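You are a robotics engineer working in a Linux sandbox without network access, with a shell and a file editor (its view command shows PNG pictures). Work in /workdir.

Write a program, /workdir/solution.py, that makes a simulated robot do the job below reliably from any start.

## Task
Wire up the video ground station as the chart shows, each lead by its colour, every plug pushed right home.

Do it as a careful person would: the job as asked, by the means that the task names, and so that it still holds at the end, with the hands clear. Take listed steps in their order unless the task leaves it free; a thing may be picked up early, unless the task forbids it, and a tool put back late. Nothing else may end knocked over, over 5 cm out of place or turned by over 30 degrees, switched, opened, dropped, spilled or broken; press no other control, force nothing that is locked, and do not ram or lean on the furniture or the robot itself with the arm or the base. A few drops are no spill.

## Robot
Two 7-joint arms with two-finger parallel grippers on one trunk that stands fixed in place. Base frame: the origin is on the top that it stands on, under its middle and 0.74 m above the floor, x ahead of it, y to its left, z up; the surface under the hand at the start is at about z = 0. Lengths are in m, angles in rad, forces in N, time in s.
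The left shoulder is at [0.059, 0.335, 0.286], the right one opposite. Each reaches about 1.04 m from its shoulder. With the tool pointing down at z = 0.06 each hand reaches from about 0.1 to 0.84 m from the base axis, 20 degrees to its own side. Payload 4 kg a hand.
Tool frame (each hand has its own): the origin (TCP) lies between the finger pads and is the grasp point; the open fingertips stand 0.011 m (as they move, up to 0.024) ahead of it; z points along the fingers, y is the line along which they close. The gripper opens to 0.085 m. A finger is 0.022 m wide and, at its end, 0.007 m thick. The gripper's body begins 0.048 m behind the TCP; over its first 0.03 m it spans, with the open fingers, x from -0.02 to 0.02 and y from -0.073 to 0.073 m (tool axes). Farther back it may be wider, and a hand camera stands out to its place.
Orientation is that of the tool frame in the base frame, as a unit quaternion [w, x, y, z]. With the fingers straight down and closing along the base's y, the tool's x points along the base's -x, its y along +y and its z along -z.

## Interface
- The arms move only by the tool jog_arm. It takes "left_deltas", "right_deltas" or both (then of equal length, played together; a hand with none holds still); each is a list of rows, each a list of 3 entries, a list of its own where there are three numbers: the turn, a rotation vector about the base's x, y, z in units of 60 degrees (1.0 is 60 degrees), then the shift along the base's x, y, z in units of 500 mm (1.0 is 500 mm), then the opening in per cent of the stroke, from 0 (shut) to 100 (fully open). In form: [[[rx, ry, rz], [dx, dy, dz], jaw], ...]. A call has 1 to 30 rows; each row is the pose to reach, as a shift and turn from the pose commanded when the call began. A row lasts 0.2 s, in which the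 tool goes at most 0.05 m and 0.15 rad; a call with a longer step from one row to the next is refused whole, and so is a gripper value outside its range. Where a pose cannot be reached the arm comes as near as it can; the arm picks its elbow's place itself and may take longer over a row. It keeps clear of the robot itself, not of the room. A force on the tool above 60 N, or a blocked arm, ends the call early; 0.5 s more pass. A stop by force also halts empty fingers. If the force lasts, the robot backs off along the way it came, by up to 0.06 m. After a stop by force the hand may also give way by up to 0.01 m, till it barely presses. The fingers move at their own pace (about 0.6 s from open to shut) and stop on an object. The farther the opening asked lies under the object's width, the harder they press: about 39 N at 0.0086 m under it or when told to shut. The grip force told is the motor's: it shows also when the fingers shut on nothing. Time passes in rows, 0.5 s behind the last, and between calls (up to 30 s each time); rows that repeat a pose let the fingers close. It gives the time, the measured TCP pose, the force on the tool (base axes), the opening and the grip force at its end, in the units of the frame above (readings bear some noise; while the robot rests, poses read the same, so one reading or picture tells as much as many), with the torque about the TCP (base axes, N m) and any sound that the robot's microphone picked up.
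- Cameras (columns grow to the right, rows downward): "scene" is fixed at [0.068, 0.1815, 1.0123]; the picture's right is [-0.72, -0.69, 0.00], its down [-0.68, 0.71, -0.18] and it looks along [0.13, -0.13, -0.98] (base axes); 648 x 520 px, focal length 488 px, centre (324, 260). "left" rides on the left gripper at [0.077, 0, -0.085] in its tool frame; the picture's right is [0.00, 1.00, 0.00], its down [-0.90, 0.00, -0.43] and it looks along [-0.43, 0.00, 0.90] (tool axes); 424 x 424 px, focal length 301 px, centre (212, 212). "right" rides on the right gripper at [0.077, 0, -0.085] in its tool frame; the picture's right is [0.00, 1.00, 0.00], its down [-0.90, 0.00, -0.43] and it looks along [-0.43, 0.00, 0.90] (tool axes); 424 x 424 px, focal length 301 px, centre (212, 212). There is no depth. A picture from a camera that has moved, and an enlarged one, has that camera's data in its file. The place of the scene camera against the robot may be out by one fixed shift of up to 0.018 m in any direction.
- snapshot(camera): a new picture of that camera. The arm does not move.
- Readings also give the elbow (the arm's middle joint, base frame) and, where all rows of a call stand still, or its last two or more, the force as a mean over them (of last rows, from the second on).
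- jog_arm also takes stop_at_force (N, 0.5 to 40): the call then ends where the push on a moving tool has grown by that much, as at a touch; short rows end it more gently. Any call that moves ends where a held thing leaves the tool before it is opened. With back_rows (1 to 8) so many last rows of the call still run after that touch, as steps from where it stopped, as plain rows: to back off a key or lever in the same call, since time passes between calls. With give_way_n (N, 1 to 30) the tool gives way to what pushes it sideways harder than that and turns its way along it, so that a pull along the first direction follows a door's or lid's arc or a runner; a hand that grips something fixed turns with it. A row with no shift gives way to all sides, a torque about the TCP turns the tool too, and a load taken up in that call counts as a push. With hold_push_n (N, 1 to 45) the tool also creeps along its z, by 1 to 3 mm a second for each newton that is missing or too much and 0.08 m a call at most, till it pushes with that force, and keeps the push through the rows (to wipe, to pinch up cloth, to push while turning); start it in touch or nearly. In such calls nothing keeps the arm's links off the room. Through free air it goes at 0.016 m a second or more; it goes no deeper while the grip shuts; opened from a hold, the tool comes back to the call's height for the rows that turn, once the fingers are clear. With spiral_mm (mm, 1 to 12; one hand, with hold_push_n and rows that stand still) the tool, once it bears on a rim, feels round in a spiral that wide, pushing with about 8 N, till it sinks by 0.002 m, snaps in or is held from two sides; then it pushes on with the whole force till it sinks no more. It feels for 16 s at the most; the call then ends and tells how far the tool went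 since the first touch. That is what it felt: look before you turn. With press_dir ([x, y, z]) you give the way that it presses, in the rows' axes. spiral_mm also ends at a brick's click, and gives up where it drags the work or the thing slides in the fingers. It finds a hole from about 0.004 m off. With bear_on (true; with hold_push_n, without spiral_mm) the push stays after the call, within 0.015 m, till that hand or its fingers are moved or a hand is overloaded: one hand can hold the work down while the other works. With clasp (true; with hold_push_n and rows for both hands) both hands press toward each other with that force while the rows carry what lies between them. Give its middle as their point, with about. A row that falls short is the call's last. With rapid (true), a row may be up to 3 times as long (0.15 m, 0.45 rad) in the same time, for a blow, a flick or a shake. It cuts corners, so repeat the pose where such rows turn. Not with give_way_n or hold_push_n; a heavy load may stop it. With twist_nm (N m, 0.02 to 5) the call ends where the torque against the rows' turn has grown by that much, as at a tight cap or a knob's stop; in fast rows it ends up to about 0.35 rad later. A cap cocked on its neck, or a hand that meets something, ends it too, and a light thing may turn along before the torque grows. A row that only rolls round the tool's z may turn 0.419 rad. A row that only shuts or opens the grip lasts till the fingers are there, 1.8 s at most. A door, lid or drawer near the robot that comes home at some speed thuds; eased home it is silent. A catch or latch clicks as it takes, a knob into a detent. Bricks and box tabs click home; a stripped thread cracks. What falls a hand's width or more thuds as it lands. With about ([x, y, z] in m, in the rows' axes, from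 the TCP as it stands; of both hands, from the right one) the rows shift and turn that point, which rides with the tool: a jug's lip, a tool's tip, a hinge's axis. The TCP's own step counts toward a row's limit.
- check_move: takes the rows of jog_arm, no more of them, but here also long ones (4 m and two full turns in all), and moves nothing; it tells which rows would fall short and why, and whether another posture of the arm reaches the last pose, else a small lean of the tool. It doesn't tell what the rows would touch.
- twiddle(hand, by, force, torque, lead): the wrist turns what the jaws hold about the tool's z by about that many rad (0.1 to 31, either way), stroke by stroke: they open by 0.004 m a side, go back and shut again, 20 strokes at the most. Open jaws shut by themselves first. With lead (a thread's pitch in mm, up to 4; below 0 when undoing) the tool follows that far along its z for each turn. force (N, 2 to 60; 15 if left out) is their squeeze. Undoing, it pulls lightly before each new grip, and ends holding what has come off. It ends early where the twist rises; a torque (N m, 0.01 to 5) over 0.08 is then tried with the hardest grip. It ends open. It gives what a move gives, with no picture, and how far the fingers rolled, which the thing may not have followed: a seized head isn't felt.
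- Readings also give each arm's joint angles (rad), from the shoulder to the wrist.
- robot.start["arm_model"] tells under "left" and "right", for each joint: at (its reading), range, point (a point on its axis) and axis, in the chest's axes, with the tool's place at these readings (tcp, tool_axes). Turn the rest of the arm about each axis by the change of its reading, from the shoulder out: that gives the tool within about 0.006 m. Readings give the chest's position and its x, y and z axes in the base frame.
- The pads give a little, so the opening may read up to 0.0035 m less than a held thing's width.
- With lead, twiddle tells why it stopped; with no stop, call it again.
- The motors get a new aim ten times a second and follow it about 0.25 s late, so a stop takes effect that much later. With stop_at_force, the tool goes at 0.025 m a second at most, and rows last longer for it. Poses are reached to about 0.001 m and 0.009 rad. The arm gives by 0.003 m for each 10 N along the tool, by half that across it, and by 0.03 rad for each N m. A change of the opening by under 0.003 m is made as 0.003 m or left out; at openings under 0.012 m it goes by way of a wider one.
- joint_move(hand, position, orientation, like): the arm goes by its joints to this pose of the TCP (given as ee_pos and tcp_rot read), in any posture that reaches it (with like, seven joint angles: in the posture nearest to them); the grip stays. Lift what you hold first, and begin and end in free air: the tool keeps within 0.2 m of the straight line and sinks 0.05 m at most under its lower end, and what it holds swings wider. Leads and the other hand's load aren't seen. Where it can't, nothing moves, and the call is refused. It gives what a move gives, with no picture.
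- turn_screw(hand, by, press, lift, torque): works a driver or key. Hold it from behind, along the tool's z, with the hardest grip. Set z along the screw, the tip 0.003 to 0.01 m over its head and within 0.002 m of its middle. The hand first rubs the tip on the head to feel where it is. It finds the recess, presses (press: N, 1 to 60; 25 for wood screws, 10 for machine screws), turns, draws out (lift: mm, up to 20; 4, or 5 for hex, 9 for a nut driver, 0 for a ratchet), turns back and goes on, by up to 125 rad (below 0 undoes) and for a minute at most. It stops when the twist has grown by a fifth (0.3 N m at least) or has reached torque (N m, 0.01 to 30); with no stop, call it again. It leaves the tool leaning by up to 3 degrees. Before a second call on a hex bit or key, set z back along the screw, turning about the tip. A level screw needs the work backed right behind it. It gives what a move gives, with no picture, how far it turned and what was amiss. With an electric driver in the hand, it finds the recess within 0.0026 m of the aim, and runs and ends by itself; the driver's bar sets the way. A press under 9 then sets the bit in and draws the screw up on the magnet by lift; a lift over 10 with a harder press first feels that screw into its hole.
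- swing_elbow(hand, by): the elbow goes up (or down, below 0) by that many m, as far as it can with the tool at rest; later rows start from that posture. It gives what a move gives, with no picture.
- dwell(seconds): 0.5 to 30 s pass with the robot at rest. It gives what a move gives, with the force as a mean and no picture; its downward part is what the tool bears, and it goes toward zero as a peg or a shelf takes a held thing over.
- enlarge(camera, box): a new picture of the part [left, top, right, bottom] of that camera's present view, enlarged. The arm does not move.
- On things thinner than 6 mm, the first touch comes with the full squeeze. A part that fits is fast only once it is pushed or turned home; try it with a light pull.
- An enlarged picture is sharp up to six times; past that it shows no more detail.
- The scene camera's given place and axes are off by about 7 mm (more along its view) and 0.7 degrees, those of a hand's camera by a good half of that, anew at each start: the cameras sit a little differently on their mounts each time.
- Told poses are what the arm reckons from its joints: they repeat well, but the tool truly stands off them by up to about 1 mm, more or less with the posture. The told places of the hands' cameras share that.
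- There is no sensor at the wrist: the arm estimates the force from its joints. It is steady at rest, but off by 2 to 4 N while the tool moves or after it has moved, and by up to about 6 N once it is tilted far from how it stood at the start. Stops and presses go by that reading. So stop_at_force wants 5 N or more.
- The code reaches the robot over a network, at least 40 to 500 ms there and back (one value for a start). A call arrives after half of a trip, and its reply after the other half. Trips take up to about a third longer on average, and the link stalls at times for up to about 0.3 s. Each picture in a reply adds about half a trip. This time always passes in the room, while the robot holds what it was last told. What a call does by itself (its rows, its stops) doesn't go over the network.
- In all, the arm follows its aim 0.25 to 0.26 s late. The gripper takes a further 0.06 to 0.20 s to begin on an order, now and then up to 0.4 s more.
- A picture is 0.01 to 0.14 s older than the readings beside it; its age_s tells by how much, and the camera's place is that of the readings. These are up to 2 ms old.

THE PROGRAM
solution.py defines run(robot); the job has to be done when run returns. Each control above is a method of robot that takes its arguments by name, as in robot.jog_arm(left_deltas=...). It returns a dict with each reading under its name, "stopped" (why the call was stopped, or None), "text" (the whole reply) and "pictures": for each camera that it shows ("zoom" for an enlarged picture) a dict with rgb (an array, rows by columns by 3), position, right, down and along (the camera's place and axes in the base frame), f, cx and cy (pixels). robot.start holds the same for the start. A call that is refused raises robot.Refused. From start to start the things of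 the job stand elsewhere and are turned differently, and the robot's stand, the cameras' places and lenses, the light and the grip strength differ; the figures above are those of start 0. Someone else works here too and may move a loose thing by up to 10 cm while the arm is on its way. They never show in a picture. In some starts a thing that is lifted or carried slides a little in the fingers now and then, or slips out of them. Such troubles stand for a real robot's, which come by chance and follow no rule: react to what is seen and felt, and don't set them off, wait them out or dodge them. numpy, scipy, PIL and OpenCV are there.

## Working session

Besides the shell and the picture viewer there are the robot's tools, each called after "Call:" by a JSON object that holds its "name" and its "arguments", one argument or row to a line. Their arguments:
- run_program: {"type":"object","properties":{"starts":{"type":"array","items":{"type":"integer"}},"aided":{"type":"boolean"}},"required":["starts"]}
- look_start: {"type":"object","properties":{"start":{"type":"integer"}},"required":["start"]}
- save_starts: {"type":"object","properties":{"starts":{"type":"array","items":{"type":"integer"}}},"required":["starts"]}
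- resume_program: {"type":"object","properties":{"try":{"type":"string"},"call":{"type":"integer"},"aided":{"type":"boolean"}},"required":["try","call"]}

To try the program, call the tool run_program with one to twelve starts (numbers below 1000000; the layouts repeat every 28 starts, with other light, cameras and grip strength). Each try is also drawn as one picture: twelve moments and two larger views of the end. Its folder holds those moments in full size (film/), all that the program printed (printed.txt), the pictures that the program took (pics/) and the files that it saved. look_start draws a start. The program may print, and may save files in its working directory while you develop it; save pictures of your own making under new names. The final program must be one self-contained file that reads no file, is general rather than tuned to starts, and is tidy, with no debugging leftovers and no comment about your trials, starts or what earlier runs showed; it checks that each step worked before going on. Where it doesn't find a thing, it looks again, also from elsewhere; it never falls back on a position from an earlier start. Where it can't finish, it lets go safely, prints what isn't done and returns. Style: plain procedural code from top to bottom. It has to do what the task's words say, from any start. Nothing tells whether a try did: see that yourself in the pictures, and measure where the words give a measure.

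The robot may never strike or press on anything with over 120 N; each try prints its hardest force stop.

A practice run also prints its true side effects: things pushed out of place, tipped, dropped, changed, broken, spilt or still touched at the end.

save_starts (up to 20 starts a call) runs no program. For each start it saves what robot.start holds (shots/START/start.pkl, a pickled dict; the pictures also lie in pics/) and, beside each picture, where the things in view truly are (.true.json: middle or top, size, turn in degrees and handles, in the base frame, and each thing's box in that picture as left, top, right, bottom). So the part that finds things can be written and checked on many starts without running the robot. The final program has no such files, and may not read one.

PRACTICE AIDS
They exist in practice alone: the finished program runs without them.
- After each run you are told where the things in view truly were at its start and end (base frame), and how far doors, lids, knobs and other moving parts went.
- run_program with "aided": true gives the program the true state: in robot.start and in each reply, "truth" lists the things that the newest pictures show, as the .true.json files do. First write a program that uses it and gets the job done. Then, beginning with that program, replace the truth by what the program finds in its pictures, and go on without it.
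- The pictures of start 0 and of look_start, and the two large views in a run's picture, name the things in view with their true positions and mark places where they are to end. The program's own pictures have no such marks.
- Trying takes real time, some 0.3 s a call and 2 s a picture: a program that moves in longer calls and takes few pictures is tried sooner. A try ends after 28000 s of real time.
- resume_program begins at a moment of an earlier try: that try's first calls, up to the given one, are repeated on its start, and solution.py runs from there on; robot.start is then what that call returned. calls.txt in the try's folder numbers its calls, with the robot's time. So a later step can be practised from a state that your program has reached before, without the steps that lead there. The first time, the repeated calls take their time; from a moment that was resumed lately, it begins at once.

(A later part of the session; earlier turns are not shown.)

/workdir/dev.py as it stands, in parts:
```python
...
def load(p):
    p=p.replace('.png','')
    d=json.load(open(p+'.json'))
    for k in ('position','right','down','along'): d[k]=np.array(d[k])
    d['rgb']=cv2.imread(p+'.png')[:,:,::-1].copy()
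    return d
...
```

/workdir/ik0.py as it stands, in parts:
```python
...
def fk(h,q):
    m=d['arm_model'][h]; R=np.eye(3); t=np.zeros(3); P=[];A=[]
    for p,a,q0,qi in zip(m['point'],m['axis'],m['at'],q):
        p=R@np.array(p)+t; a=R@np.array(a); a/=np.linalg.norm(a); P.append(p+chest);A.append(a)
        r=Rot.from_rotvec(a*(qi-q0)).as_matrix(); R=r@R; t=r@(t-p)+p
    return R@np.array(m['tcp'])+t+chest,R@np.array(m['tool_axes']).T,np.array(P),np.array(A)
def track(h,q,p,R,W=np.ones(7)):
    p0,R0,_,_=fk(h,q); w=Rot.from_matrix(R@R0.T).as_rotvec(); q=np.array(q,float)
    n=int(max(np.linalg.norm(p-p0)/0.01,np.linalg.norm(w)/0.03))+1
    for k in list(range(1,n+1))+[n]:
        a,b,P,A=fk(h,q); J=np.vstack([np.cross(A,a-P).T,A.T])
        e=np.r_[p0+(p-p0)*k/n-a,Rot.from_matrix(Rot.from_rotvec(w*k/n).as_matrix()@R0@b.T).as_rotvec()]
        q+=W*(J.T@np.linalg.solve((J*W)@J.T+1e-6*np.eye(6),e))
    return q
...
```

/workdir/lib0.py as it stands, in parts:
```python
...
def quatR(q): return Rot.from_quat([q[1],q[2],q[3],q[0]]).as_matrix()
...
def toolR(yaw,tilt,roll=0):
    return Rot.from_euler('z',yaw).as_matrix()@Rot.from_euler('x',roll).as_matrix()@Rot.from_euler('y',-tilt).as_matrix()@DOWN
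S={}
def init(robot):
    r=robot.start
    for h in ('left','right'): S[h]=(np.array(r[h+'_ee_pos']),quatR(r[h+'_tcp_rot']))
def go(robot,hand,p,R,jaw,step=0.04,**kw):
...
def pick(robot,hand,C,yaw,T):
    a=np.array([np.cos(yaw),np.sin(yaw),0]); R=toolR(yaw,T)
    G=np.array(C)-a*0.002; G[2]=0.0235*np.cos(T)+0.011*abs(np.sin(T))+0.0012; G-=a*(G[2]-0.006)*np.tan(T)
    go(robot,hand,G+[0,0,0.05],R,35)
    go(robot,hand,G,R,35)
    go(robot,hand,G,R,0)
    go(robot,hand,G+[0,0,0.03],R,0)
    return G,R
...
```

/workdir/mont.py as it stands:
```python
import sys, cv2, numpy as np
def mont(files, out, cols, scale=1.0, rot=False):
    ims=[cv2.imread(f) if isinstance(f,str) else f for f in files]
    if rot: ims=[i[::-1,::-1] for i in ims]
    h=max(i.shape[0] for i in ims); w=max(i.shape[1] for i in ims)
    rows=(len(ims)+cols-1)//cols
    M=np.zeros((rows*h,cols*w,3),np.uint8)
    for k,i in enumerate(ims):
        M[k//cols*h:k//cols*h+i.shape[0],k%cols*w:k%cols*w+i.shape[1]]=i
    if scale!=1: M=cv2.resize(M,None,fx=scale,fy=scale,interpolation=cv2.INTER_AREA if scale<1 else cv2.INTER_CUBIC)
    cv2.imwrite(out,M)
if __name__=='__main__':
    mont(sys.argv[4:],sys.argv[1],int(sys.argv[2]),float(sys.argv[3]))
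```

View /workdir/start0/pics/000_scene.png

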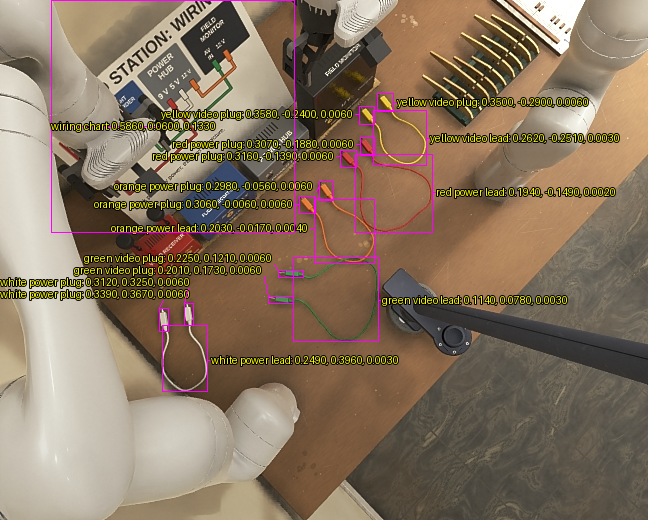

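```bash
cd /workdir; cat shots/0/pics/000_scene.true.json | head -c 2500; echo; python3 -c "
import json,glob,numpy as np
for s in range(28):
    T={}
    for c in ('scene','left','right'):
        d=json.load(open(f'shots/{s}/pics/000_{c}.true.json'))
        d=d if isinstance(d,list) else d.get('things',d)
        for t in d:
            T[(t['name'],tuple(t['centre']))]=t
    ch=[t for t in T.values() if 'chart' in t['name']]
    print(s,[t['centre'] for t in ch],' '.join(f\"{t['name'][0]}({t['centre'][0]:.2f},{t['centre'][1]:.2f},{(t['yaw']+90+180)%360-180:.0f})\" for t in sorted(T.values(),key=lambda t:t['name']) if 'plug' in t['name']))
"; ls runs; ls runs/004_start0/pics | head -80
```

```text
{"time_s": 0.0, "things": [{"name": "white power lead", "centre": [0.249, 0.396, 0.003], "corners": [[0.294, 0.337, 0.006], [0.321, 0.379, 0.006], [0.221, 0.44, 0.002], [0.196, 0.39, 0.002]], "top_z": 0.006, "box": [162, 325, 207, 391]}, {"name": "white power plug", "centre": [0.339, 0.367, 0.006], "size": [0.012, 0.012, 0.046], "yaw": -123.0, "tilt": 90, "foot_top_z": [0.0, 0.012], "box": [159, 308, 168, 331]}, {"name": "white power plug", "centre": [0.312, 0.325, 0.006], "size": [0.012, 0.012, 0.046], "yaw": -123.0, "tilt": 90, "foot_top_z": [0.0, 0.012], "box": [184, 303, 193, 325]}, {"name": "green video lead", "centre": [0.114, 0.078, 0.003], "corners": [[0.107, -0.008, 0.002], [0.206, 0.106, 0.006], [0.182, 0.159, 0.006], [0.039, 0.122, 0.002]], "top_z": 0.006, "box": [293, 257, 378, 341]}, {"name": "green video plug", "centre": [0.201, 0.173, 0.006], "size": [0.012, 0.012, 0.051], "yaw": -54.0, "tilt": 90, "foot_top_z": [0.0, 0.012], "box": [268, 296, 293, 303]}, {"name": "green video plug", "centre": [0.225, 0.121, 0.006], "size": [0.012, 0.012, 0.051], "yaw": -52.0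, "tilt": 90, "foot_top_z": [0.0, 0.012], "box": [278, 270, 303, 277]}, {"name": "orange power lead", "centre": [0.203, -0.017, 0.004], "corners": [[0.277, -0.052, 0.006], [0.285, -0.004, 0.006], [0.155, 0.016, 0.004], [0.151, -0.047, 0.006]], "top_z": 0.007, "box": [314, 199, 374, 263]}, {"name": "orange power plug", "centre": [0.306, -0.006, 0.006], "size": [0.012, 0.012, 0.046], "yaw": -95.0, "tilt": 90, "foot_top_z": [0.0, 0.012], "box": [299, 196, 315, 213]}, {"name": "orange power plug", "centre": [0.298, -0.056, 0.006], "size": [0.012, 0.012, 0.046], "yaw": -101.0, "tilt": 90, "foot_top_z": [0.0, 0.012], "box": [319, 181, 333, 200]}, {"name": "red power lead", "centre": [0.194, -0.149, 0.002], "corners": [[0.177, -0.225, 0.002], [0.295, -0.138, 0.006], [0.179, -0.067, 0.002], [0.124, -0.185, 0.002]], "top_z": 0.006, "box": [355, 154, 432, 232]}, {"name": "red power plug", "centre": [0.316, -0.139, 0.006], "size": [0.012, 0.012, 0.046], "yaw": -94.0, "tilt": 90, "foot_top_z": [0.0, 0.012], "box": [340, 150, 356, 167]}, {"name": "red power plug", "centre": [0.307, -0.188, 0.006], "size": [0.012, 0.012, 0.046], "yaw": -100.0, "tilt": 90, "foot_top_z": [0.0, 0.012], "box": [360, 137, 374, 155]}, {"name": "yellow video lead", "centre": [0.262, -0.251, 0.003], "corners": [[0.327, -0.286, 0.006], [0.335, -0.237, 0.006], [0.221, -0.219, 0.002], [0.217, -0.276, 0.002]], "top_z": 0.006, "bo
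0 [[0.586, 0.06, 0.133]] g(0.20,0.17,36) g(0.23,0.12,38) o(0.31,-0.01,-5) o(0.30,-0.06,-11) r(0.32,-0.14,-4) r(0.31,-0.19,-10) w(0.34,0.37,-33) w(0.31,0.33,-33) y(0.36,-0.24,-9) y(0.35,-0.29,-9)
1 [[0.636, 0.06, 0.133]] g(0.30,0.20,-3) g(0.30,0.15,-3) o(0.41,0.02,-22) o(0.39,-0.03,-22) r(0.34,-0.08,-4) r(0.33,-0.13,-4) w(0.28,0.36,4) w(0.28,0.31,4) y(0.28,-0.24,5) y(0.29,-0.29,5)
2 [[0.588, 0.083, 0.133]] g(0.31,0.20,-2) g(0.31,0.15,-4) o(0.30,0.08,-18) o(0.28,0.03,-18) r(0.30,-0.04,36) r(0.33,-0.08,36) w(0.38,0.40,6) w(0.38,0.35,6)
3 [[0.636, 0.11, 0.133]] g(0.34,0.27,-15) g(0.32,0.22,-15) o(0.38,0.17,-1) o(0.38,0.12,-1) r(0.35,-0.06,-4) r(0.35,-0.11,-4) w(0.37,0.45,23) w(0.39,0.40,23) y(0.39,-0.19,20) y(0.41,-0.24,20)
4 [[0.586, 0.06, 0.133]] g(0.26,0.18,7) g(0.27,0.13,7) o(0.28,0.02,35) o(0.32,-0.01,44) r(0.36,-0.06,5) r(0.36,-0.11,4) w(0.29,0.39,24) w(0.31,0.35,24) y(0.34,-0.17,-18) y(0.32,-0.21,-20)
5 [[0.586, 0.06, 0.133]] g(0.33,0.20,15) g(0.35,0.15,15) o(0.30,0.07,8) o(0.31,0.02,7) r(0.28,-0.12,9) r(0.29,-0.17,9) w(0.31,0.30,17) w(0.32,0.25,18) y(0.34,-0.30,9) y(0.35,-0.35,10)
6 [[0.636, 0.11, 0.133]] g(0.30,0.23,3) g(0.30,0.18,3) o(0.38,0.13,-20) o(0.36,0.08,-20) r(0.38,-0.01,22) r(0.40,-0.05,22) w(0.30,0.39,19) w(0.31,0.34,19) y(0.33,-0.23,33) y(0.36,-0.27,33)
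7 [[0.585, 0.09, 0.133]] g(0.32,0.15,-18) g(0.30,0.10,-18) o(0.30,0.03,3) o(0.28,-0.02,0) r(0.28,-0.06,10) r(0.30,-0.11,13) w(0.27,0.39,3) w(0.27,0.34,3) y(0.33,-0.23,1) y(0.33,-0.28,1)
8 [[0.636, 0.11, 0.133]] g(0.34,0.20,11) g(0.35,0.15,11) o(0.35,0.04,-2) o(0.35,-0.01,-2) r(0.33,-0.08,30) r(0.35,-0.12,30) w(0.33,0.38,29) w(0.35,0.34,29) y(0.32,-0.21,5) y(0.32,-0.26,4)
9 [[0.586, 0.11, 0.133]] g(0.29,0.22,17) g(0.31,0.17,16) o(0.29,0.07,-5) o(0.28,0.03,-10) r(0.28,-0.02,-30) r(0.25,-0.06,-30) w(0.31,0.37,-14) w(0.30,0.32,-14) y(0.35,-0.15,-12) y(0.34,-0.20,-12)
10 [[0.586, 0.06, 0.133]] g(0.33,0.19,5) g(0.34,0.14,-5) o(0.30,0.04,-3) o(0.30,-0.01,-7) r(0.32,-0.12,-14) r(0.30,-0.17,-14) w(0.44,0.40,-14) w(0.43,0.35,-14) y(0.31,-0.30,17) y(0.33,-0.35,17)
11 [[0.636, 0.06, 0.133]] g(0.36,0.19,26) g(0.38,0.15,22) o(0.40,0.03,1) o(0.41,-0.02,2) r(0.40,-0.16,-23) r(0.38,-0.20,-25) w(0.38,0.31,38) w(0.41,0.27,38) y(0.41,-0.28,-36) y(0.38,-0.32,-36)
12 [[0.636, 0.11, 0.133]] g(0.38,0.21,-24) g(0.36,0.17,-24) o(0.36,0.04,29) o(0.38,-0.01,29) r(0.40,-0.07,6) r(0.40,-0.12,6) w(0.34,0.43,-4) w(0.34,0.38,-4) y(0.34,-0.15,-5) y(0.33,-0.20,-5)
13 [[0.585, -0.015, 0.133]] g(0.35,0.22,-11) g(0.34,0.17,-11) o(0.32,0.03,1) o(0.33,-0.02,5) r(0.31,-0.07,-19) r(0.29,-0.11,-26) w(0.27,0.40,-12) w(0.26,0.35,-12) y(0.20,-0.13,-2) y(0.20,-0.18,-2)
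14 [[0.636, 0.16, 0.133]] g(0.32,0.25,12) g(0.33,0.20,12) o(0.41,0.20,-21) o(0.39,0.15,-21) r(0.37,0.03,32) r(0.40,-0.02,32) w(0.40,0.40,-24) w(0.38,0.36,-24) y(0.34,-0.14,33) y(0.37,-0.18,33)
15 [[0.586, 0.06, 0.133]] g(0.31,0.20,29) g(0.34,0.15,29) o(0.34,0.04,-21) o(0.31,-0.01,-15) r(0.30,-0.10,-29) r(0.28,-0.14,-30) w(0.29,0.39,-20) w(0.27,0.34,-20) y(0.35,-0.26,-29) y(0.33,-0.30,-29)
16 [[0.637, 0.053, 0.133]] g(0.36,0.23,14) g(0.37,0.18,14) o(0.38,0.10,-1) o(0.36,0.05,-1) r(0.40,-0.08,-29) r(0.37,-0.12,-31) w(0.36,0.35,-29) w(0.34,0.30,-29) y(0.33,-0.22,20) y(0.35,-0.27,20)
17 [[0.586, 0.054, 0.133]] g(0.32,0.23,18) g(0.34,0.19,18) o(0.30,0.09,-3) o(0.29,0.04,-3) r(0.30,-0.10,-17) r(0.28,-0.15,-17) w(0.37,0.38,-26) w(0.34,0.33,-26) y(0.28,-0.27,13) y(0.29,-0.31,13)
18 [[0.587, 0.017, 0.133]] g(0.30,0.19,-6) g(0.29,0.14,-6) o(0.31,0.08,1) o(0.31,0.03,1) r(0.36,-0.06,-28) r(0.34,-0.10,-28) w(0.36,0.40,-6) w(0.36,0.35,-6) y(0.24,-0.25,-26) y(0.21,-0.29,-26)
19 [[0.586, 0.06, 0.133]] g(0.26,0.19,14) g(0.22,0.13,12) o(0.34,0.05,-13) o(0.33,0.00,-19) r(0.33,-0.09,9) r(0.34,-0.14,8) w(0.37,0.41,4) w(0.37,0.36,4) y(0.34,-0.26,-12) y(0.32,-0.31,-16)
20 [[0.586, 0.06, 0.133]] g(0.36,0.23,-9) g(0.35,0.18,-4) o(0.32,0.13,-13) o(0.31,0.07,-16) r(0.30,-0.05,-32) r(0.28,-0.09,-32) w(0.33,0.33,-21) w(0.31,0.28,-18) y(0.30,-0.19,7) y(0.30,-0.24,7)
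21 [[0.586, 0.06, 0.133]] g(0.31,0.16,1) g(0.31,0.11,1) o(0.34,0.01,14) o(0.35,-0.04,14) r(0.31,-0.11,-18) r(0.30,-0.16,-16) w(0.35,0.30,10) w(0.36,0.26,10) y(0.27,-0.24,12) y(0.28,-0.29,12)
22 [[0.588, 0.171, 0.133]] g(0.35,0.26,-35) g(0.33,0.22,-35) o(0.32,0.10,-25) o(0.30,0.05,-32) r(0.27,0.00,-16) r(0.26,-0.04,-16) w(0.27,0.43,-5) w(0.27,0.38,-5) y(0.32,-0.10,-19) y(0.30,-0.15,-19)
23 [[0.636, 0.11, 0.133]] g(0.36,0.27,25) g(0.38,0.22,25) o(0.33,0.06,-11) o(0.32,0.01,-11) r(0.34,-0.07,9) r(0.35,-0.11,9) w(0.40,0.38,2) w(0.40,0.33,2) y(0.38,-0.24,-22) y(0.36,-0.29,-22)
24 [[0.586, 0.06, 0.133]] g(0.27,0.17,20) g(0.29,0.12,21) o(0.32,0.07,-10) o(0.29,0.01,-14) r(0.33,-0.08,4) r(0.34,-0.13,4) w(0.36,0.37,0) w(0.36,0.32,0) y(0.32,-0.29,-28) y(0.30,-0.33,-27)
25 [[0.636, 0.16, 0.133]] g(0.38,0.32,34) g(0.41,0.28,35) o(0.40,0.10,-23) o(0.38,0.05,-23) r(0.29,0.04,16) r(0.31,-0.01,16) w(0.46,0.49,11) w(0.47,0.44,11) y(0.37,-0.12,-28) y(0.35,-0.17,-28)
26 [[0.536, 0.11, 0.133]] g(0.21,0.25,30) g(0.24,0.21,28) o(0.30,0.14,8) o(0.31,0.09,8) r(0.30,0.03,19) r(0.32,-0.01,19) w(0.35,0.45,11) w(0.36,0.40,11) y(0.28,-0.15,33) y(0.30,-0.19,33)
27 [[0.636, 0.06, 0.133]] g(0.30,0.21,-32) g(0.28,0.16,-34) o(0.38,0.03,31) o(0.41,-0.01,32) r(0.39,-0.09,-2) r(0.39,-0.14,2) w(0.35,0.32,-27) w(0.33,0.28,-29) y(0.40,-0.23,-18) y(0.38,-0.28,-18)
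003_start0
004_start0
005_start0
006_start0
007_start0
000_left.json
000_left.png
000_right.json
000_right.png
000_scene.json
000_scene.png
003_right.json
003_right.png
005_right.json
005_right.png
008_right.json
008_right.png
010_right.json
010_right.png
012_right.json
012_right.png
014_right.json
014_right.png
016_right.json
016_right.png
019_right.json
019_right.png
021_right.json
021_right.png
025_right.json
025_right.png
027_right.json
027_right.png
029_right.json
029_right.png
032_right.json
032_right.png
034_right.json
034_right.png
036_right.json
036_right.png
038_right.json
038_right.png
042_zoom.json
042_zoom.png
043_zoom.json
043_zoom.png
048_right.json
048_right.png
049_zoom.json
049_zoom.png
051_right.json
051_right.png
```

```bash
cd /workdir; python3 mont.py v/a.png 4 0.75 $(for s in 1 2 3 4 5 6 7 8 9 10 11 12; do echo shots/$s/pics/000_scene.png; done)
```

```text
(no output)
```

View /workdir/v/a.png

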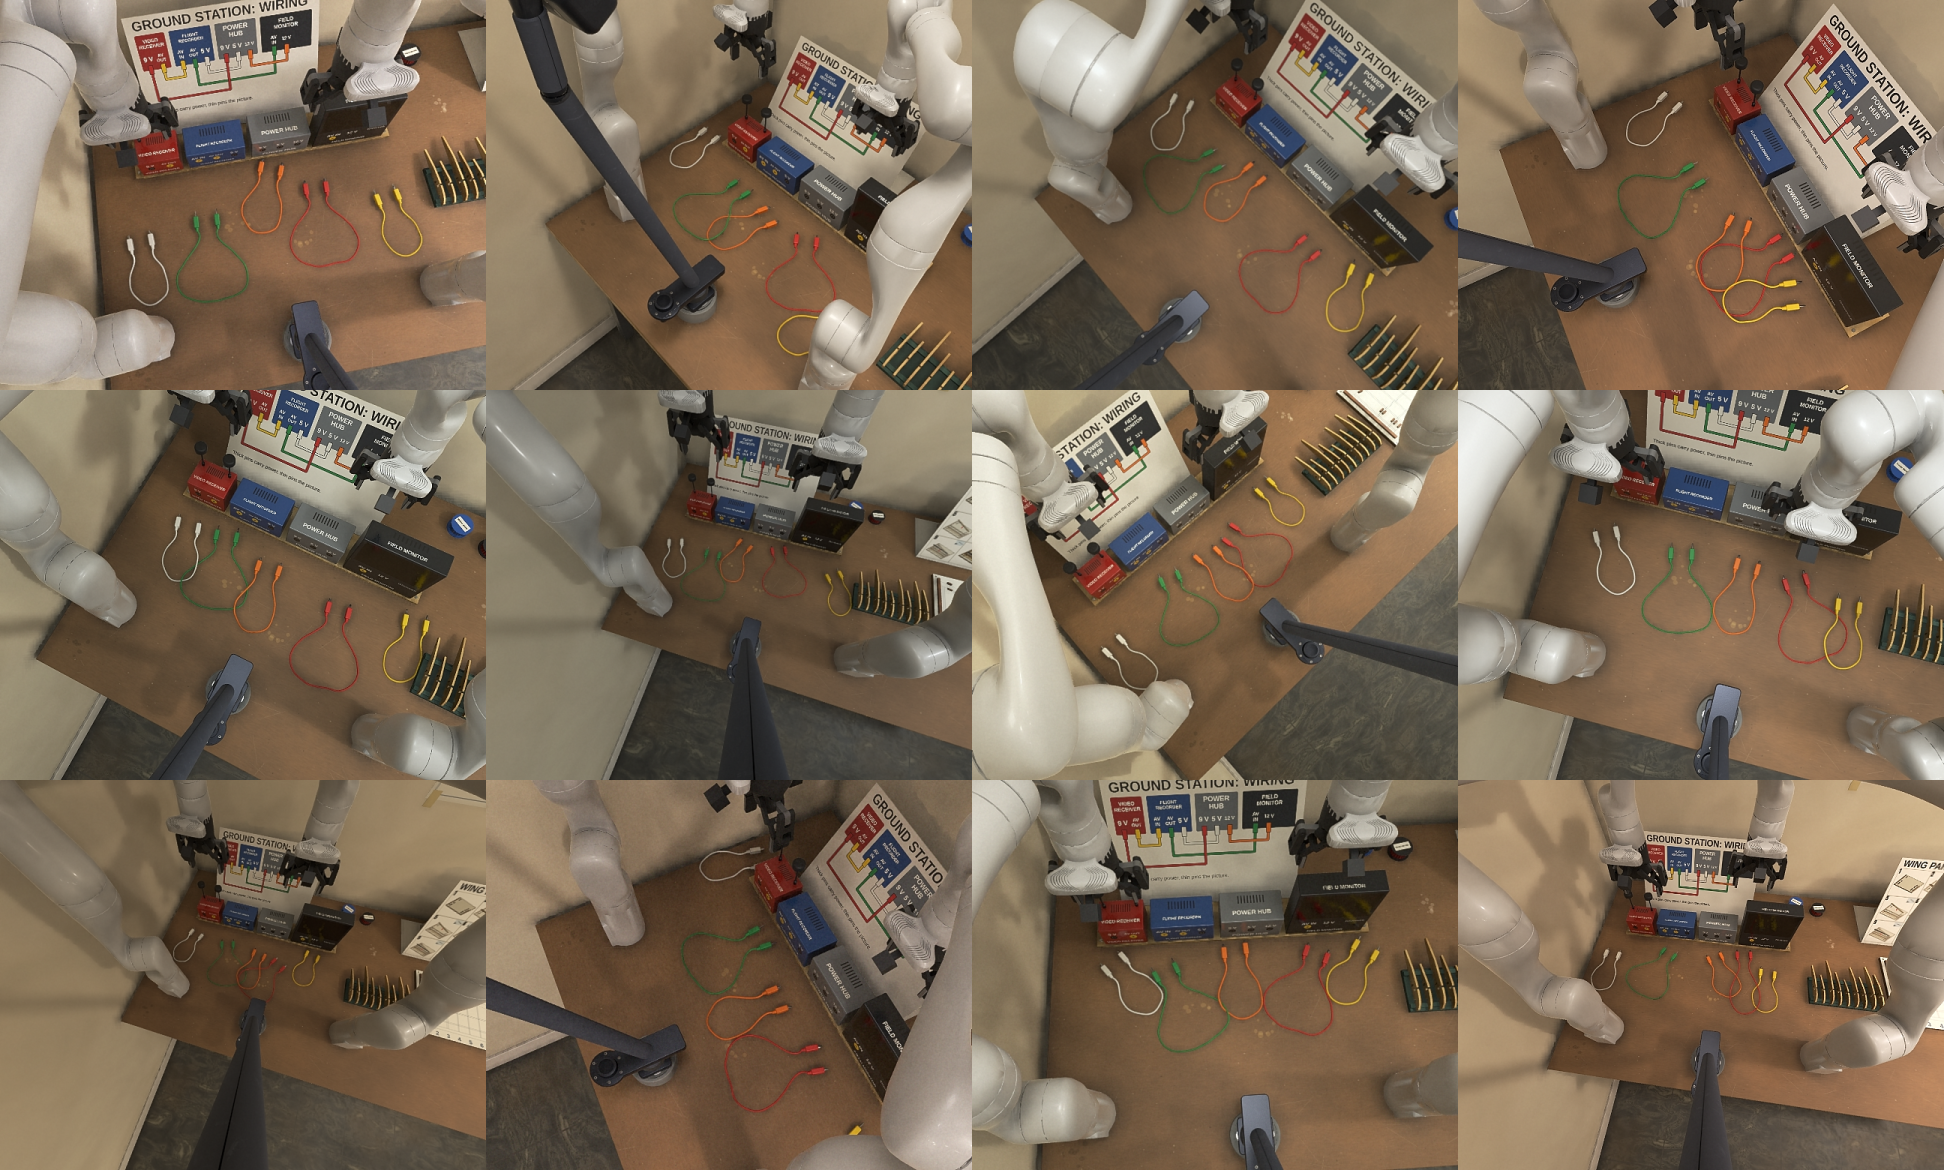

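```bash
cd /workdir; cat solution.py | tail -40; cat > t1.py <<'EOF'
def meas(r,h): return np.array(r[h+'_ee_pos']),quatR(r[h+'_tcp_rot'])
def trial(robot,hand,tipT,sock,T,dp,dyaw,force,off=(0,0)):
    R=toolR(dyaw,T+dp)
    tip=np.array(sock)+[-0.002,off[0],off[1]]
    go(robot,hand,tip-[0.02,0,0]-R@tipT,R,0)
    go(robot,hand,tip-R@tipT,R,0)
    t=time.time()
    r=robot.jog_arm(**{hand+'_deltas':[[[0,0,0],[0,0,0],0]]*5},hold_push_n=force,spiral_mm=6,press_dir=[1,0,0])
    S[hand]=meas(r,hand)
    p,Rm=S[hand]
    print('TRIAL pitch',round(np.degrees(dp)),'yaw',round(np.degrees(dyaw)),'F',force,'tip',(p+Rm@tipT-sock).round(4),r.get('heard'),r[hand+'_wrist_force'],r['stopped'],r['t'],round(time.time()-t,1))
    print(r['text'][-400:])
    robot.enlarge(camera=hand,box=[142,110,282,250])
    go(robot,hand,p-[0.035,0,0],Rm,0,step=0.006)
def run(robot):
    init(robot)
    r=robot.joint_move(hand='left',position=[0.55,0.30,0.60],orientation=[0,0,1,0],like=[0,0,0,0.7,0,1.3,2.4]) if False else None
    T=0.35
    tr=robot.start['truth']
    for col,sock,L,sh in (('orange',[0.390,-0.073,0.048],0.023,0),('green',[0.390,0.125,0.048],0.028,0.0025)):
        t=[t for t in tr if col in t['name'] and 'plug' in t['name']][0 if col=='orange' else 1]
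        yaw=np.radians(t['yaw']+90); a=np.array([np.cos(yaw),np.sin(yaw),0]); C=np.array(t['centre'])-a*sh
        go(robot,'right',[0.26,C[1]*0.5,0.2],toolR(0,T),35)
        G,R=pick(robot,'right',C,yaw,T)
        tipT=R.T@(C+a*L-G)
        robot.enlarge(camera='right',box=[142,110,282,250])
        for dp,dy in ((0,0),(4,0),(-4,0),(8,0),(-8,0),(0,5)):
            trial(robot,'right',tipT,np.array(sock),T,np.radians(dp),np.radians(dy),26)
        go(robot,'right',G+[0,0,0.03],R,0); go(robot,'right',G,R,0); go(robot,'right',G,R,35); go(robot,'right',G+[0,0,0.1],R,35)
    r=go(robot,'right',[0.3,-0.1,0.3],toolR(0,T),35)
    for q in QS:
        t=time.time()
        try:
            r=robot.joint_move(hand='right',position=q[1],orientation=q[2],like=q[0])
            print('JM',q[0],q[1],'->',r['right_joint angles'],r['right_ee_pos'],r['t'],r['stopped'],round(time.time()-t,1)); print(r['text'][-200:])
        except robot.Refused as e: print('refused',e)
EOF
python3 - <<'EOF'
from ik0 import *
QS=[]
for q in ([0.6,0.2,-0.6,1.6,0.1,1.3,2.4],[1.2,0.5,-1.3,1.7,0.5,1.4,2.0],[-0.3,0.2,0.4,1.6,-0.1,1.3,0.5],[0,0,0,0.7,0,1.3,2.4],[0.6,0.2,-0.6,1.6,0.1,1.3,-2.4],[0.6,0.2,-0.6,1.6,0.1,1.3,2.4]):
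    p,R,P,A=fk('right',q); x=Rot.from_matrix(R).as_quat(); QS.append((q,p.round(4).tolist(),[round(float(v),5) for v in (x[3],x[0],x[1],x[2])])); print(QS[-1],P[3].round(2))
open('solution.py','w').write(open('lib0.py').read()+'QS='+repr(QS)+'\n'+open('t1.py').read())
EOF
```

```text
    G=np.array(C)-a*0.002; G[2]=0.0235*np.cos(T)+0.011*abs(np.sin(T))+0.0012; G-=a*(G[2]-0.006)*np.tan(T)
    go(robot,hand,G+[0,0,0.05],R,35)
    go(robot,hand,G,R,35)
    go(robot,hand,G,R,0)
    go(robot,hand,G+[0,0,0.03],R,0)
    return G,R
def truth(robot,col):
    r=robot.snapshot(camera='scene')
    print([(t['centre'],t.get('yaw'),t.get('tilt')) for t in r['truth'] if col in t['name'] and 'plug' in t['name']])
def tr(robot,col,cam='right'):
    r=robot.snapshot(camera=cam)
    print('   ',[(t['centre'],t.get('yaw'),t.get('tilt')) for t in r['truth'] if col in t['name'] and 'plug' in t['name']])
def run(robot):
    init(robot)
    T=np.radians(12)
    go(robot,'left',[0.33,0.25,0.58],toolR(0.3,0.0),100)
    go(robot,'right',[0.25,0.05,0.15],toolR(0,T),100)
    yaw=np.radians(38); a=np.array([np.cos(yaw),np.sin(yaw),0])
    C=np.array([0.225,0.121,0.006])-a*0.0025
    G,R=pick(robot,'right',C,yaw,T)
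    off=R.T@(C+a*0.028-G)
    R=toolR(0,T); sock=np.array([0.39,0.125,0.048]); P=sock-R@off
    go(robot,'right',P-[0.02,0,0],R,0); tr(robot,'green')
    robot.enlarge(camera='right',box=[152,190,272,310])
    for dy,dz in [(0,0),(1,0),(2,0),(3,0),(4,0),(-2,0),(-3,0),(0,2),(0,3),(0,-2),(0,-3),(0,-4)]:
        print('OFFSET',dy,dz)
        o=np.array([0,dy,dz])*0.001
        go(robot,'right',P+o-[0.004,0,0],R,0)
        go(robot,'right',P+o+[0.007,0,0],R,0,step=0.002,stop_at_force=10); tr(robot,'green')
        go(robot,'right',P+o-[0.004,0,0],R,0)
    o=np.array([0,0.004,0.001])
    go(robot,'right',P+o-[0.002,0,0],R,0)
    r=robot.jog_arm(right_deltas=[[[0,0,0],[0,0,0],0]]*5,hold_push_n=22,spiral_mm=6,press_dir=[1,0,0])
    print(r['text']); tr(robot,'green')
    S['right']=(np.array(r['right_ee_pos']),R)
    p=S['right'][0].copy()
    for k in range(1,8):
        go(robot,'right',p-[0.002*k,0,0],R,0,step=0.002); tr(robot,'green')
    go(robot,'right',P-[0.004,0,0],R,0)
    r=go(robot,'right',P+[0.02,0,0],R,0,step=0.002,stop_at_force=28); tr(robot,'green'); print(r['text'])
([0.6, 0.2, -0.6, 1.6, 0.1, 1.3, 2.4], [0.2359, 0.0251, 0.3306], [0.01566, -0.23164, 0.97201, 0.03589]) [ 0.13 -0.29  0.7 ]
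([1.2, 0.5, -1.3, 1.7, 0.5, 1.4, 2.0], [-0.104, -0.0069, 0.2768], [0.01238, -0.66382, 0.74703, -0.0338]) [ 0.14 -0.15  0.66]
([-0.3, 0.2, 0.4, 1.6, -0.1, 1.3, 0.5], [0.3954, -0.5628, 0.3218], [0.00809, 0.99379, -0.10702, 0.02945]) [ 0.14 -0.36  0.7 ]
([0, 0, 0, 0.7, 0, 1.3, 2.4], [0.5439, -0.3287, 0.8182], [0.50359, 0.30489, 0.7843, 0.19577]) [ 0.06 -0.34  0.71]
([0.6, 0.2, -0.6, 1.6, 0.1, 1.3, -2.4], [0.2359, 0.0252, 0.3306], [-0.03579, 0.82737, -0.56029, -0.01589]) [ 0.13 -0.29  0.7 ]
([0.6, 0.2, -0.6, 1.6, 0.1, 1.3, 2.4], [0.2359, 0.0251, 0.3306], [0.01566, -0.23164, 0.97201, 0.03589]) [ 0.13 -0.29  0.7 ]
```

```bash
cd /workdir; sed -i "s/t=\[t for t in tr if col in t\['name'\] and 'plug' in t\['name'\]\]\[0 if col=='orange' else 1\]/t=min([t for t in tr if col in t['name'] and 'plug' in t['name']],key=lambda t:t['centre'][1])/" t1.py
python3 - <<'EOF'
from ik0 import *
QS=[]
for q,p in (([0.6,0.2,-0.6,1.6,0.1,1.3,2.4],[0.33,-0.1,0.3]),([1.2,0.6,-1.3,1.7,0.5,1.4,2.0],[0.33,-0.1,0.3]),([-0.6,0.6,1.0,1.6,-0.5,1.3,2.5],[0.33,-0.1,0.3]),([0,0,0,0.7,0,1.3,2.4],None),([0.6,0.2,-0.6,1.6,0.1,1.3,-2.4],None),([0.6,0.2,-0.6,1.6,0.1,1.3,2.4],None)):
    if p: q=track('right',q,np.array(p),toolR(0,0.2)).round(3).tolist()
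    p,R,P,A=fk('right',q); x=Rot.from_matrix(R).as_quat(); QS.append((q,p.round(4).tolist(),[round(float(v),5) for v in (x[3],x[0],x[1],x[2])])); print(QS[-1],P[3].round(2))
open('solution.py','w').write(open('lib0.py').read()+'QS='+repr(QS)+'\n'+open('t1.py').read().replace("    T=0.35\n","    T=0.35\n    go(robot,'left',[0.33,0.33,0.5],toolR(0.5,0.0),100)\n"))
EOF
```

```text
([0.419, 0.048, -0.428, 1.861, 0.189, 1.11, 2.222], [0.3302, -0.1001, 0.3], [0.09987, 0.00042, 0.995, 0.00011]) [ 0.08 -0.33  0.71]
([-0.377, 0.286, -1.478, 1.845, 0.496, 1.212, 1.894], [0.3302, -0.1, 0.3002], [0.10016, -4e-05, 0.99497, -0.0001]) [ 0.16 -0.38  0.69]
([0.755, 0.034, -0.078, 1.87, 0.168, 1.107, 2.243], [0.33, -0.0998, 0.3003], [0.10007, 0.00017, 0.99498, 0.00034]) [ 0.07 -0.32  0.71]
([0, 0, 0, 0.7, 0, 1.3, 2.4], [0.5439, -0.3287, 0.8182], [0.50359, 0.30489, 0.7843, 0.19577]) [ 0.06 -0.34  0.71]
([0.6, 0.2, -0.6, 1.6, 0.1, 1.3, -2.4], [0.2359, 0.0252, 0.3306], [-0.03579, 0.82737, -0.56029, -0.01589]) [ 0.13 -0.29  0.7 ]
([0.6, 0.2, -0.6, 1.6, 0.1, 1.3, 2.4], [0.2359, 0.0251, 0.3306], [0.01566, -0.23164, 0.97201, 0.03589]) [ 0.13 -0.29  0.7 ]
```

Call:
{"name": "run_program", "arguments": {
  "starts": [0],
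  "aided": true
}}

```text
start 0: the program ran to its end; ended at 212 s after 88 calls; force stops 0; side effects: none; picture: runs/008_start0/film.png
truly, at the start (base frame, m): white power lead middle [0.249, 0.396, 0.003]; white power plug middle [0.339, 0.367, 0.006], turned -123.0 degrees; white power plug middle [0.312, 0.325, 0.006], turned -123.0 degrees; green video lead middle [0.114, 0.078, 0.003]; green video plug middle [0.201, 0.173, 0.006], turned -54.0 degrees; green video plug middle [0.225, 0.121, 0.006], turned -52.0 degrees; orange power lead middle [0.203, -0.017, 0.004]; orange power plug middle [0.306, -0.006, 0.006], turned -95.0 degrees; orange power plug middle [0.298, -0.056, 0.006], turned -101.0 degrees; red power lead middle [0.194, -0.149, 0.002]; red power plug middle [0.316, -0.139, 0.006], turned -94.0 degrees; red power plug middle [0.307, -0.188, 0.006], turned -100.0 degrees; yellow video lead middle [0.262, -0.251, 0.003]; yellow video plug middle [0.358, -0.24, 0.006], turned -99.0 degrees; yellow video plug middle [0.35, -0.29, 0.006], turned -99.0 degrees; wiring chart middle [0.586, 0.06, 0.133], turned -90.0 degrees
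truly, at the end (base frame, m): white power lead middle [0.249, 0.396, 0.003]; white power plug middle [0.339, 0.367, 0.006], turned -123.0 degrees; white power plug middle [0.312, 0.325, 0.006], turned -123.0 degrees; green video lead middle [0.134, 0.057, 0.003]; green video plug middle [0.201, 0.173, 0.006], turned -49.0 degrees; green video plug middle [0.219, 0.121, 0.006], turned -44.0 degrees; orange power lead middle [0.211, -0.008, 0.003]; orange power plug middle [0.315, -0.007, 0.006], turned -106.0 degrees; orange power plug middle [0.301, -0.055, 0.006], turned -105.0 degrees; red power lead middle [0.194, -0.149, 0.002]; red power plug middle [0.316, -0.139, 0.006], turned -94.0 degrees; red power plug middle [0.307, -0.188, 0.006], turned -100.0 degrees; yellow video lead middle [0.262, -0.251, 0.003]; yellow video plug middle [0.358, -0.24, 0.006], turned -99.0 degrees; yellow video plug middle [0.35, -0.29, 0.006], turned -99.0 degrees; wiring chart middle [0.586, 0.06, 0.133], turned -90.0 degrees
0.1269] [-0.003 -0.001 -0.002] [0.3, 0.0, 0.2] 0.0299 [1.143, 0.49, -0.325, 1.988, 0.792, 0.562, 1.735] [0.1468, -0.1529, 0.658]   0.6
go right [ 0.3 -0.1  0.3] -> [0.2995, -0.1002, 0.2999] [ 0.002 -0.002  0.002] [-1.0, 1.4, 0.6] 0.0299 [0.747, -0.061, -0.271, 2.004, 0.326, 1.03, 1.979] [0.0438, -0.353, 0.7059]   1.0
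JM [0.419, 0.048, -0.428, 1.861, 0.189, 1.11, 2.222] [0.3302, -0.1001, 0.3] -> [0.431, 0.047, -0.414, 1.862, 0.185, 1.11, 2.224] [0.3301, -0.1, 0.3] 171.0 None 1.3
oint angles: [0.431, 0.047, -0.414, 1.862, 0.185, 1.11, 2.224]
right_elbow: [0.078, -0.3281, 0.7062]
chest position: [-0.0, 0.0, 0.2858]
chest axes: [[1.0, 0.0, 0.0], [0.0, 1.0, 0.0], [0.0, 0.0, 1.0]]
JM [-0.377, 0.286, -1.478, 1.845, 0.496, 1.212, 1.894] [0.3302, -0.1, 0.3002] -> [-0.365, 0.284, -1.466, 1.84, 0.494, 1.218, 1.902] [0.3302, -0.0996, 0.3008] 174.6 None 1.5
int angles: [-0.365, 0.284, -1.466, 1.84, 0.494, 1.218, 1.902]
right_elbow: [0.1609, -0.3811, 0.691]
chest position: [-0.0, 0.0, 0.2858]
chest axes: [[1.0, 0.0, 0.0], [0.0, 1.0, 0.0], [0.0, 0.0, 1.0]]
JM [0.755, 0.034, -0.078, 1.87, 0.168, 1.107, 2.243] [0.33, -0.0998, 0.3003] -> [0.646, 0.037, -0.19, 1.871, 0.173, 1.103, 2.241] [0.3301, -0.1001, 0.2996] 178.8 None 1.9
int angles: [0.646, 0.037, -0.19, 1.871, 0.173, 1.103, 2.241]
right_elbow: [0.0751, -0.3259, 0.7062]
chest position: [-0.0, 0.0, 0.2858]
chest axes: [[1.0, 0.0, 0.0], [0.0, 1.0, 0.0], [0.0, 0.0, 1.0]]
JM [0, 0, 0, 0.7, 0, 1.3, 2.4] [0.5439, -0.3287, 0.8182] -> [0.201, -0.005, 0.194, 0.707, 0.009, 1.297, 2.396] [0.5449, -0.3291, 0.8176] 182.6 None 2.1
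oint angles: [0.201, -0.005, 0.194, 0.707, 0.009, 1.297, 2.396]
right_elbow: [0.06, -0.3361, 0.7068]
chest position: [-0.0, 0.0, 0.2858]
chest axes: [[1.0, 0.0, 0.0], [0.0, 1.0, 0.0], [0.0, 0.0, 1.0]]
JM [0.6, 0.2, -0.6, 1.6, 0.1, 1.3, -2.4] [0.2359, 0.0252, 0.3306] -> [0.628, 0.197, -0.565, 1.599, 0.093, 1.3, -2.396] [0.2361, 0.0255, 0.3306] 197.2 None 6.1
int angles: [0.628, 0.197, -0.565, 1.599, 0.093, 1.3, -2.396]
right_elbow: [0.1279, -0.2888, 0.6989]
chest position: [-0.0, 0.0, 0.2858]
chest axes: [[1.0, 0.0, 0.0], [0.0, 1.0, 0.0], [0.0, 0.0, 1.0]]
JM [0.6, 0.2, -0.6, 1.6, 0.1, 1.3, 2.4] [0.2359, 0.0251, 0.3306] -> [0.559, 0.208, -0.653, 1.599, 0.113, 1.3, 2.382] [0.2363, 0.025, 0.3302] 211.7 None 6.3
oint angles: [0.559, 0.208, -0.653, 1.599, 0.113, 1.3, 2.382]
right_elbow: [0.1342, -0.2919, 0.6979]
chest position: [-0.0, 0.0, 0.2858]
chest axes: [[1.0, 0.0, 0.0], [0.0, 1.0, 0.0], [0.0, 0.0, 1.0]]
```

```bash
cd /workdir; grep -A7 TRIAL runs/008_start0/printed.txt | grep -E "TRIAL|since|felt|spiral" | cut -c1-260; grep -B0 -A12 "TRIAL" runs/008_start0/printed.txt | sed -n 1,30p | cut -c1-250; python3 -c "
from mont import *
import glob
mont(sorted(glob.glob('runs/008_start0/pics/*zoom.png')),'v/a.png',7,0.65,rot=True)"
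```

```text
TRIAL pitch 0 yaw 0 F 26 tip [ 0.0087 -0.0003 -0.0002] snap [-3.9, 2.5, -1.6] stopped in row 5 (right hand): it sank and bears again, or is held from two sides; the commanded pose is now the measured one 13.9 5.4
the right tool went since the first touch: [0.009, 0.0003, 0.0019]
TRIAL pitch 4 yaw 0 F 26 tip [ 0.0088 -0.0006  0.0001] snap [-1.6, 1.1, 0.6] stopped in row 5 (right hand): it sank and bears again, or is held from two sides; the commanded pose is now the measured one 27.1 11.7
the right tool went since the first touch: [0.01, 0.0008, 0.0038]
TRIAL pitch -4 yaw 0 F 26 tip [ 0.0036 -0.0001  0.0001] None [-2.7, -0.4, -0.6] stopped in row 5 (right hand): it sank and bears again, or is held from two sides; the commanded pose is now the measured one 42.1 12.0
the right tool went since the first touch: [0.0062, 0.0006, 0.0044]
TRIAL pitch 8 yaw 0 F 26 tip [ 0.0089 -0.0003  0.    ] snap [-2.3, 1.5, 0.2] stopped in row 5 (right hand): it sank and bears again, or is held from two sides; the commanded pose is now the measured one 52.0 7.4
the right tool went since the first touch: [0.0107, 0.0005, 0.0052]
TRIAL pitch -8 yaw 0 F 26 tip [ 0.0009 -0.0003  0.    ] None [-4.2, 2.1, 3.2] stopped in row 5 (right hand): it sank and bears again, or is held from two sides; the commanded pose is now the measured one 67.7 13.2
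the right tool went since the first touch: [0.0043, 0.0006, 0.0046]
TRIAL pitch 0 yaw 5 F 26 tip [ 0.0037 -0.0003 -0.0001] None [-3.7, 0.0, -0.5] stopped in row 5 (right hand): it sank and bears again, or is held from two sides; the commanded pose is now the measured one 75.7 5.1
the right tool went since the first touch: [0.0077, -0.0004, 0.0047]
TRIAL pitch 0 yaw 0 F 26 tip [ 0.0187 -0.0002 -0.0032] None [-1.8, 1.3, -1.2] stopped in row 5 (right hand): it sank and bears again, or is held from two sides; the commanded pose is now the measured one 98.3 8.3
the right tool went since the first touch: [0.0088, 0.0005, 0.0033]
TRIAL pitch 4 yaw 0 F 26 tip [ 0.019  -0.0003 -0.002 ] None [-2.6, 1.2, 0.6] stopped in row 5 (right hand): it sank and bears again, or is held from two sides; the commanded pose is now the measured one 115.3 14.5
the right tool went since the first touch: [0.0099, 0.0003, 0.0041]
TRIAL pitch -4 yaw 0 F 26 tip [ 0.0189 -0.0002 -0.0032] None [-4.1, 1.1, -0.2] stopped in row 5 (right hand): it sank and bears again, or is held from two sides; the commanded pose is now the measured one 123.0 5.5
the right tool went since the first touch: [0.0071, 0.0005, 0.0011]
TRIAL pitch 8 yaw 0 F 26 tip [ 0.0194 -0.0002 -0.0011] None [-1.9, 1.1, -1.0] stopped in row 5 (right hand): it sank and bears again, or is held from two sides; the commanded pose is now the measured one 140.9 14.1
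the right tool went since the first touch: [0.0108, 0.0006, 0.0047]
TRIAL pitch -8 yaw 0 F 26 tip [ 0.016  -0.0005 -0.0039] None [-2.3, 0.2, -0.7] stopped in row 5 (right hand): it sank and bears again, or is held from two sides; the commanded pose is now the measured one 148.5 5.3
the right tool went since the first touch: [0.0086, -0.0001, -0.0021]
TRIAL pitch 0 yaw 5 F 26 tip [ 0.0166  0.0008 -0.0034] None [-0.2, 0.7, 0.8] stopped in row 5 (right hand): it sank and bears again, or is held from two sides; the commanded pose is now the measured one 159.8 9.0
the right tool went since the first touch: [0.0075, 0.0012, 0.0032]
TRIAL pitch 0 yaw 0 F 26 tip [ 0.0087 -0.0003 -0.0002] snap [-3.9, 2.5, -1.6] stopped in row 5 (right hand): it sank and bears again, or is held from two sides; the commanded pose is now the measured one 13.9 5.4
bow: [0.2231, -0.195, 0.6501]
right joints allow a turn about the tool's z of: [6.283, -1.92]
the right tool went since the first touch: [0.009, 0.0003, 0.0019]
chest position: [0.0001, 0.0, 0.2858]
chest axes: [[1.0, 0.0, 0.0], [0.0, 1.0, 0.0], [0.0, 0.0, 1.0]]
heard: snap
stopped in row 5 (right hand): it sank and bears again, or is held from two sides; the commanded pose is now the measured one
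go right [ 0.3324 -0.073   0.0709] -> [0.3326, -0.073, 0.0709] [0. 0. 0.] [-0.8, 0.8, 0.1] 0.012 [0.82, 0.501, -0.175, 2.244, 0.946, 0.408, 1.302] [0.201, -0.1871, 0.6559] pop  2.5
go right [ 0.3339 -0.073   0.0667] -> [0.3341, -0.0731, 0.0663] [ 0.002 -0.001  0.   ] [-0.4, 0.7, 0.2] 0.012 [1.232, 0.524, 0.248, 2.346, 1.319, 0.243, 0.826] [0.1361, -0.1319, 0.649]   1.4
go right [ 0.3539 -0.073   0.0667] -> [0.3541, -0.0729, 0.0664] [ 0.002  0.001 -0.002] [-0.4, 2.2, 0.2] 0.012 [1.159, 0.532, 0.227, 2.313, 1.292, 0.237, 0.909] [0.151, -0.1352, 0.6478]   1.2
TRIAL pitch 4 yaw 0 F 26 tip [ 0.0088 -0.0006  0.0001] snap [-1.6, 1.1, 0.6] stopped in row 5 (right hand): it sank and bears again, or is held from two sides; the commanded pose is now the measured one 27.1 11.7
ght_elbow: [0.213, -0.184, 0.65]
right joints allow a turn about the tool's z of: [6.283, -1.92]
the right tool went since the first touch: [0.01, 0.0008, 0.0038]
chest position: [-0.0, 0.0, 0.2858]
chest axes: [[1.0, 0.0, 0.0], [0.0, 1.0, 0.0], [0.0, 0.0, 1.0]]
heard: snap
stopped in row 5 (right hand): it sank and bears again, or is held from two sides; the commanded pose is now the measured one
go right [ 0.3322 -0.0728  0.0707] -> [0.3318, -0.0727, 0.071] [0. 0. 0.] [-1.1, 1.5, -0.6] 0.012 [0.892, 0.499, -0.105, 2.246, 0.92, 0.401, 1.304] [0.1901, -0.177, 0.6549] pop  2.5
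go right [ 0.3369 -0.073   0.0713] -> [0.3374, -0.073, 0.0711] [ 0.003 -0.003 -0.004] [-0.4, 1.4, -0.4] 0.012 [0.833, 0.494, -0.124, 2.248, 0.909, 0.363, 1.349] [0.1979, -0.187, 0.6571]   1.2
go right [ 0.3569 -0.073   0.0713] -> [0.3569, -0.0723, 0.0713] [ 0.003 -0.001 -0.004] [0.1, 1.8, -0.7] 0.012 [0.766, 0.51, -0.15, 2.21, 0.89, 0.377, 1.419] [0.2109, -0.1919, 0.6531]   1.3
TRIAL pitch -4 yaw 0 F 26 tip [ 0.0036 -0.0001  0.0001] None [-2.7, -0.4, -0.6] stopped in row 5 (right hand): it sank and bears again, or is held from two sides; the commanded pose is now the measured one 42.1 12.0
799]
right_elbow: [0.264, -0.232, 0.6411]
right joints allow a turn about the tool's z of: [6.283, -1.745]
the right tool went since the first touch: [0.0062, 0.0006, 0.0044]
chest position: [-0.0, 0.0, 0.2858]
chest axes: [[1.0, 0.0, 0.0], [0.0, 1.0, 0.0], [0.0, 0.0, 1.0]]
stopped in row 5 (right hand): it sank and bears again, or is held from two sides; the commanded pose is now the measured one
```

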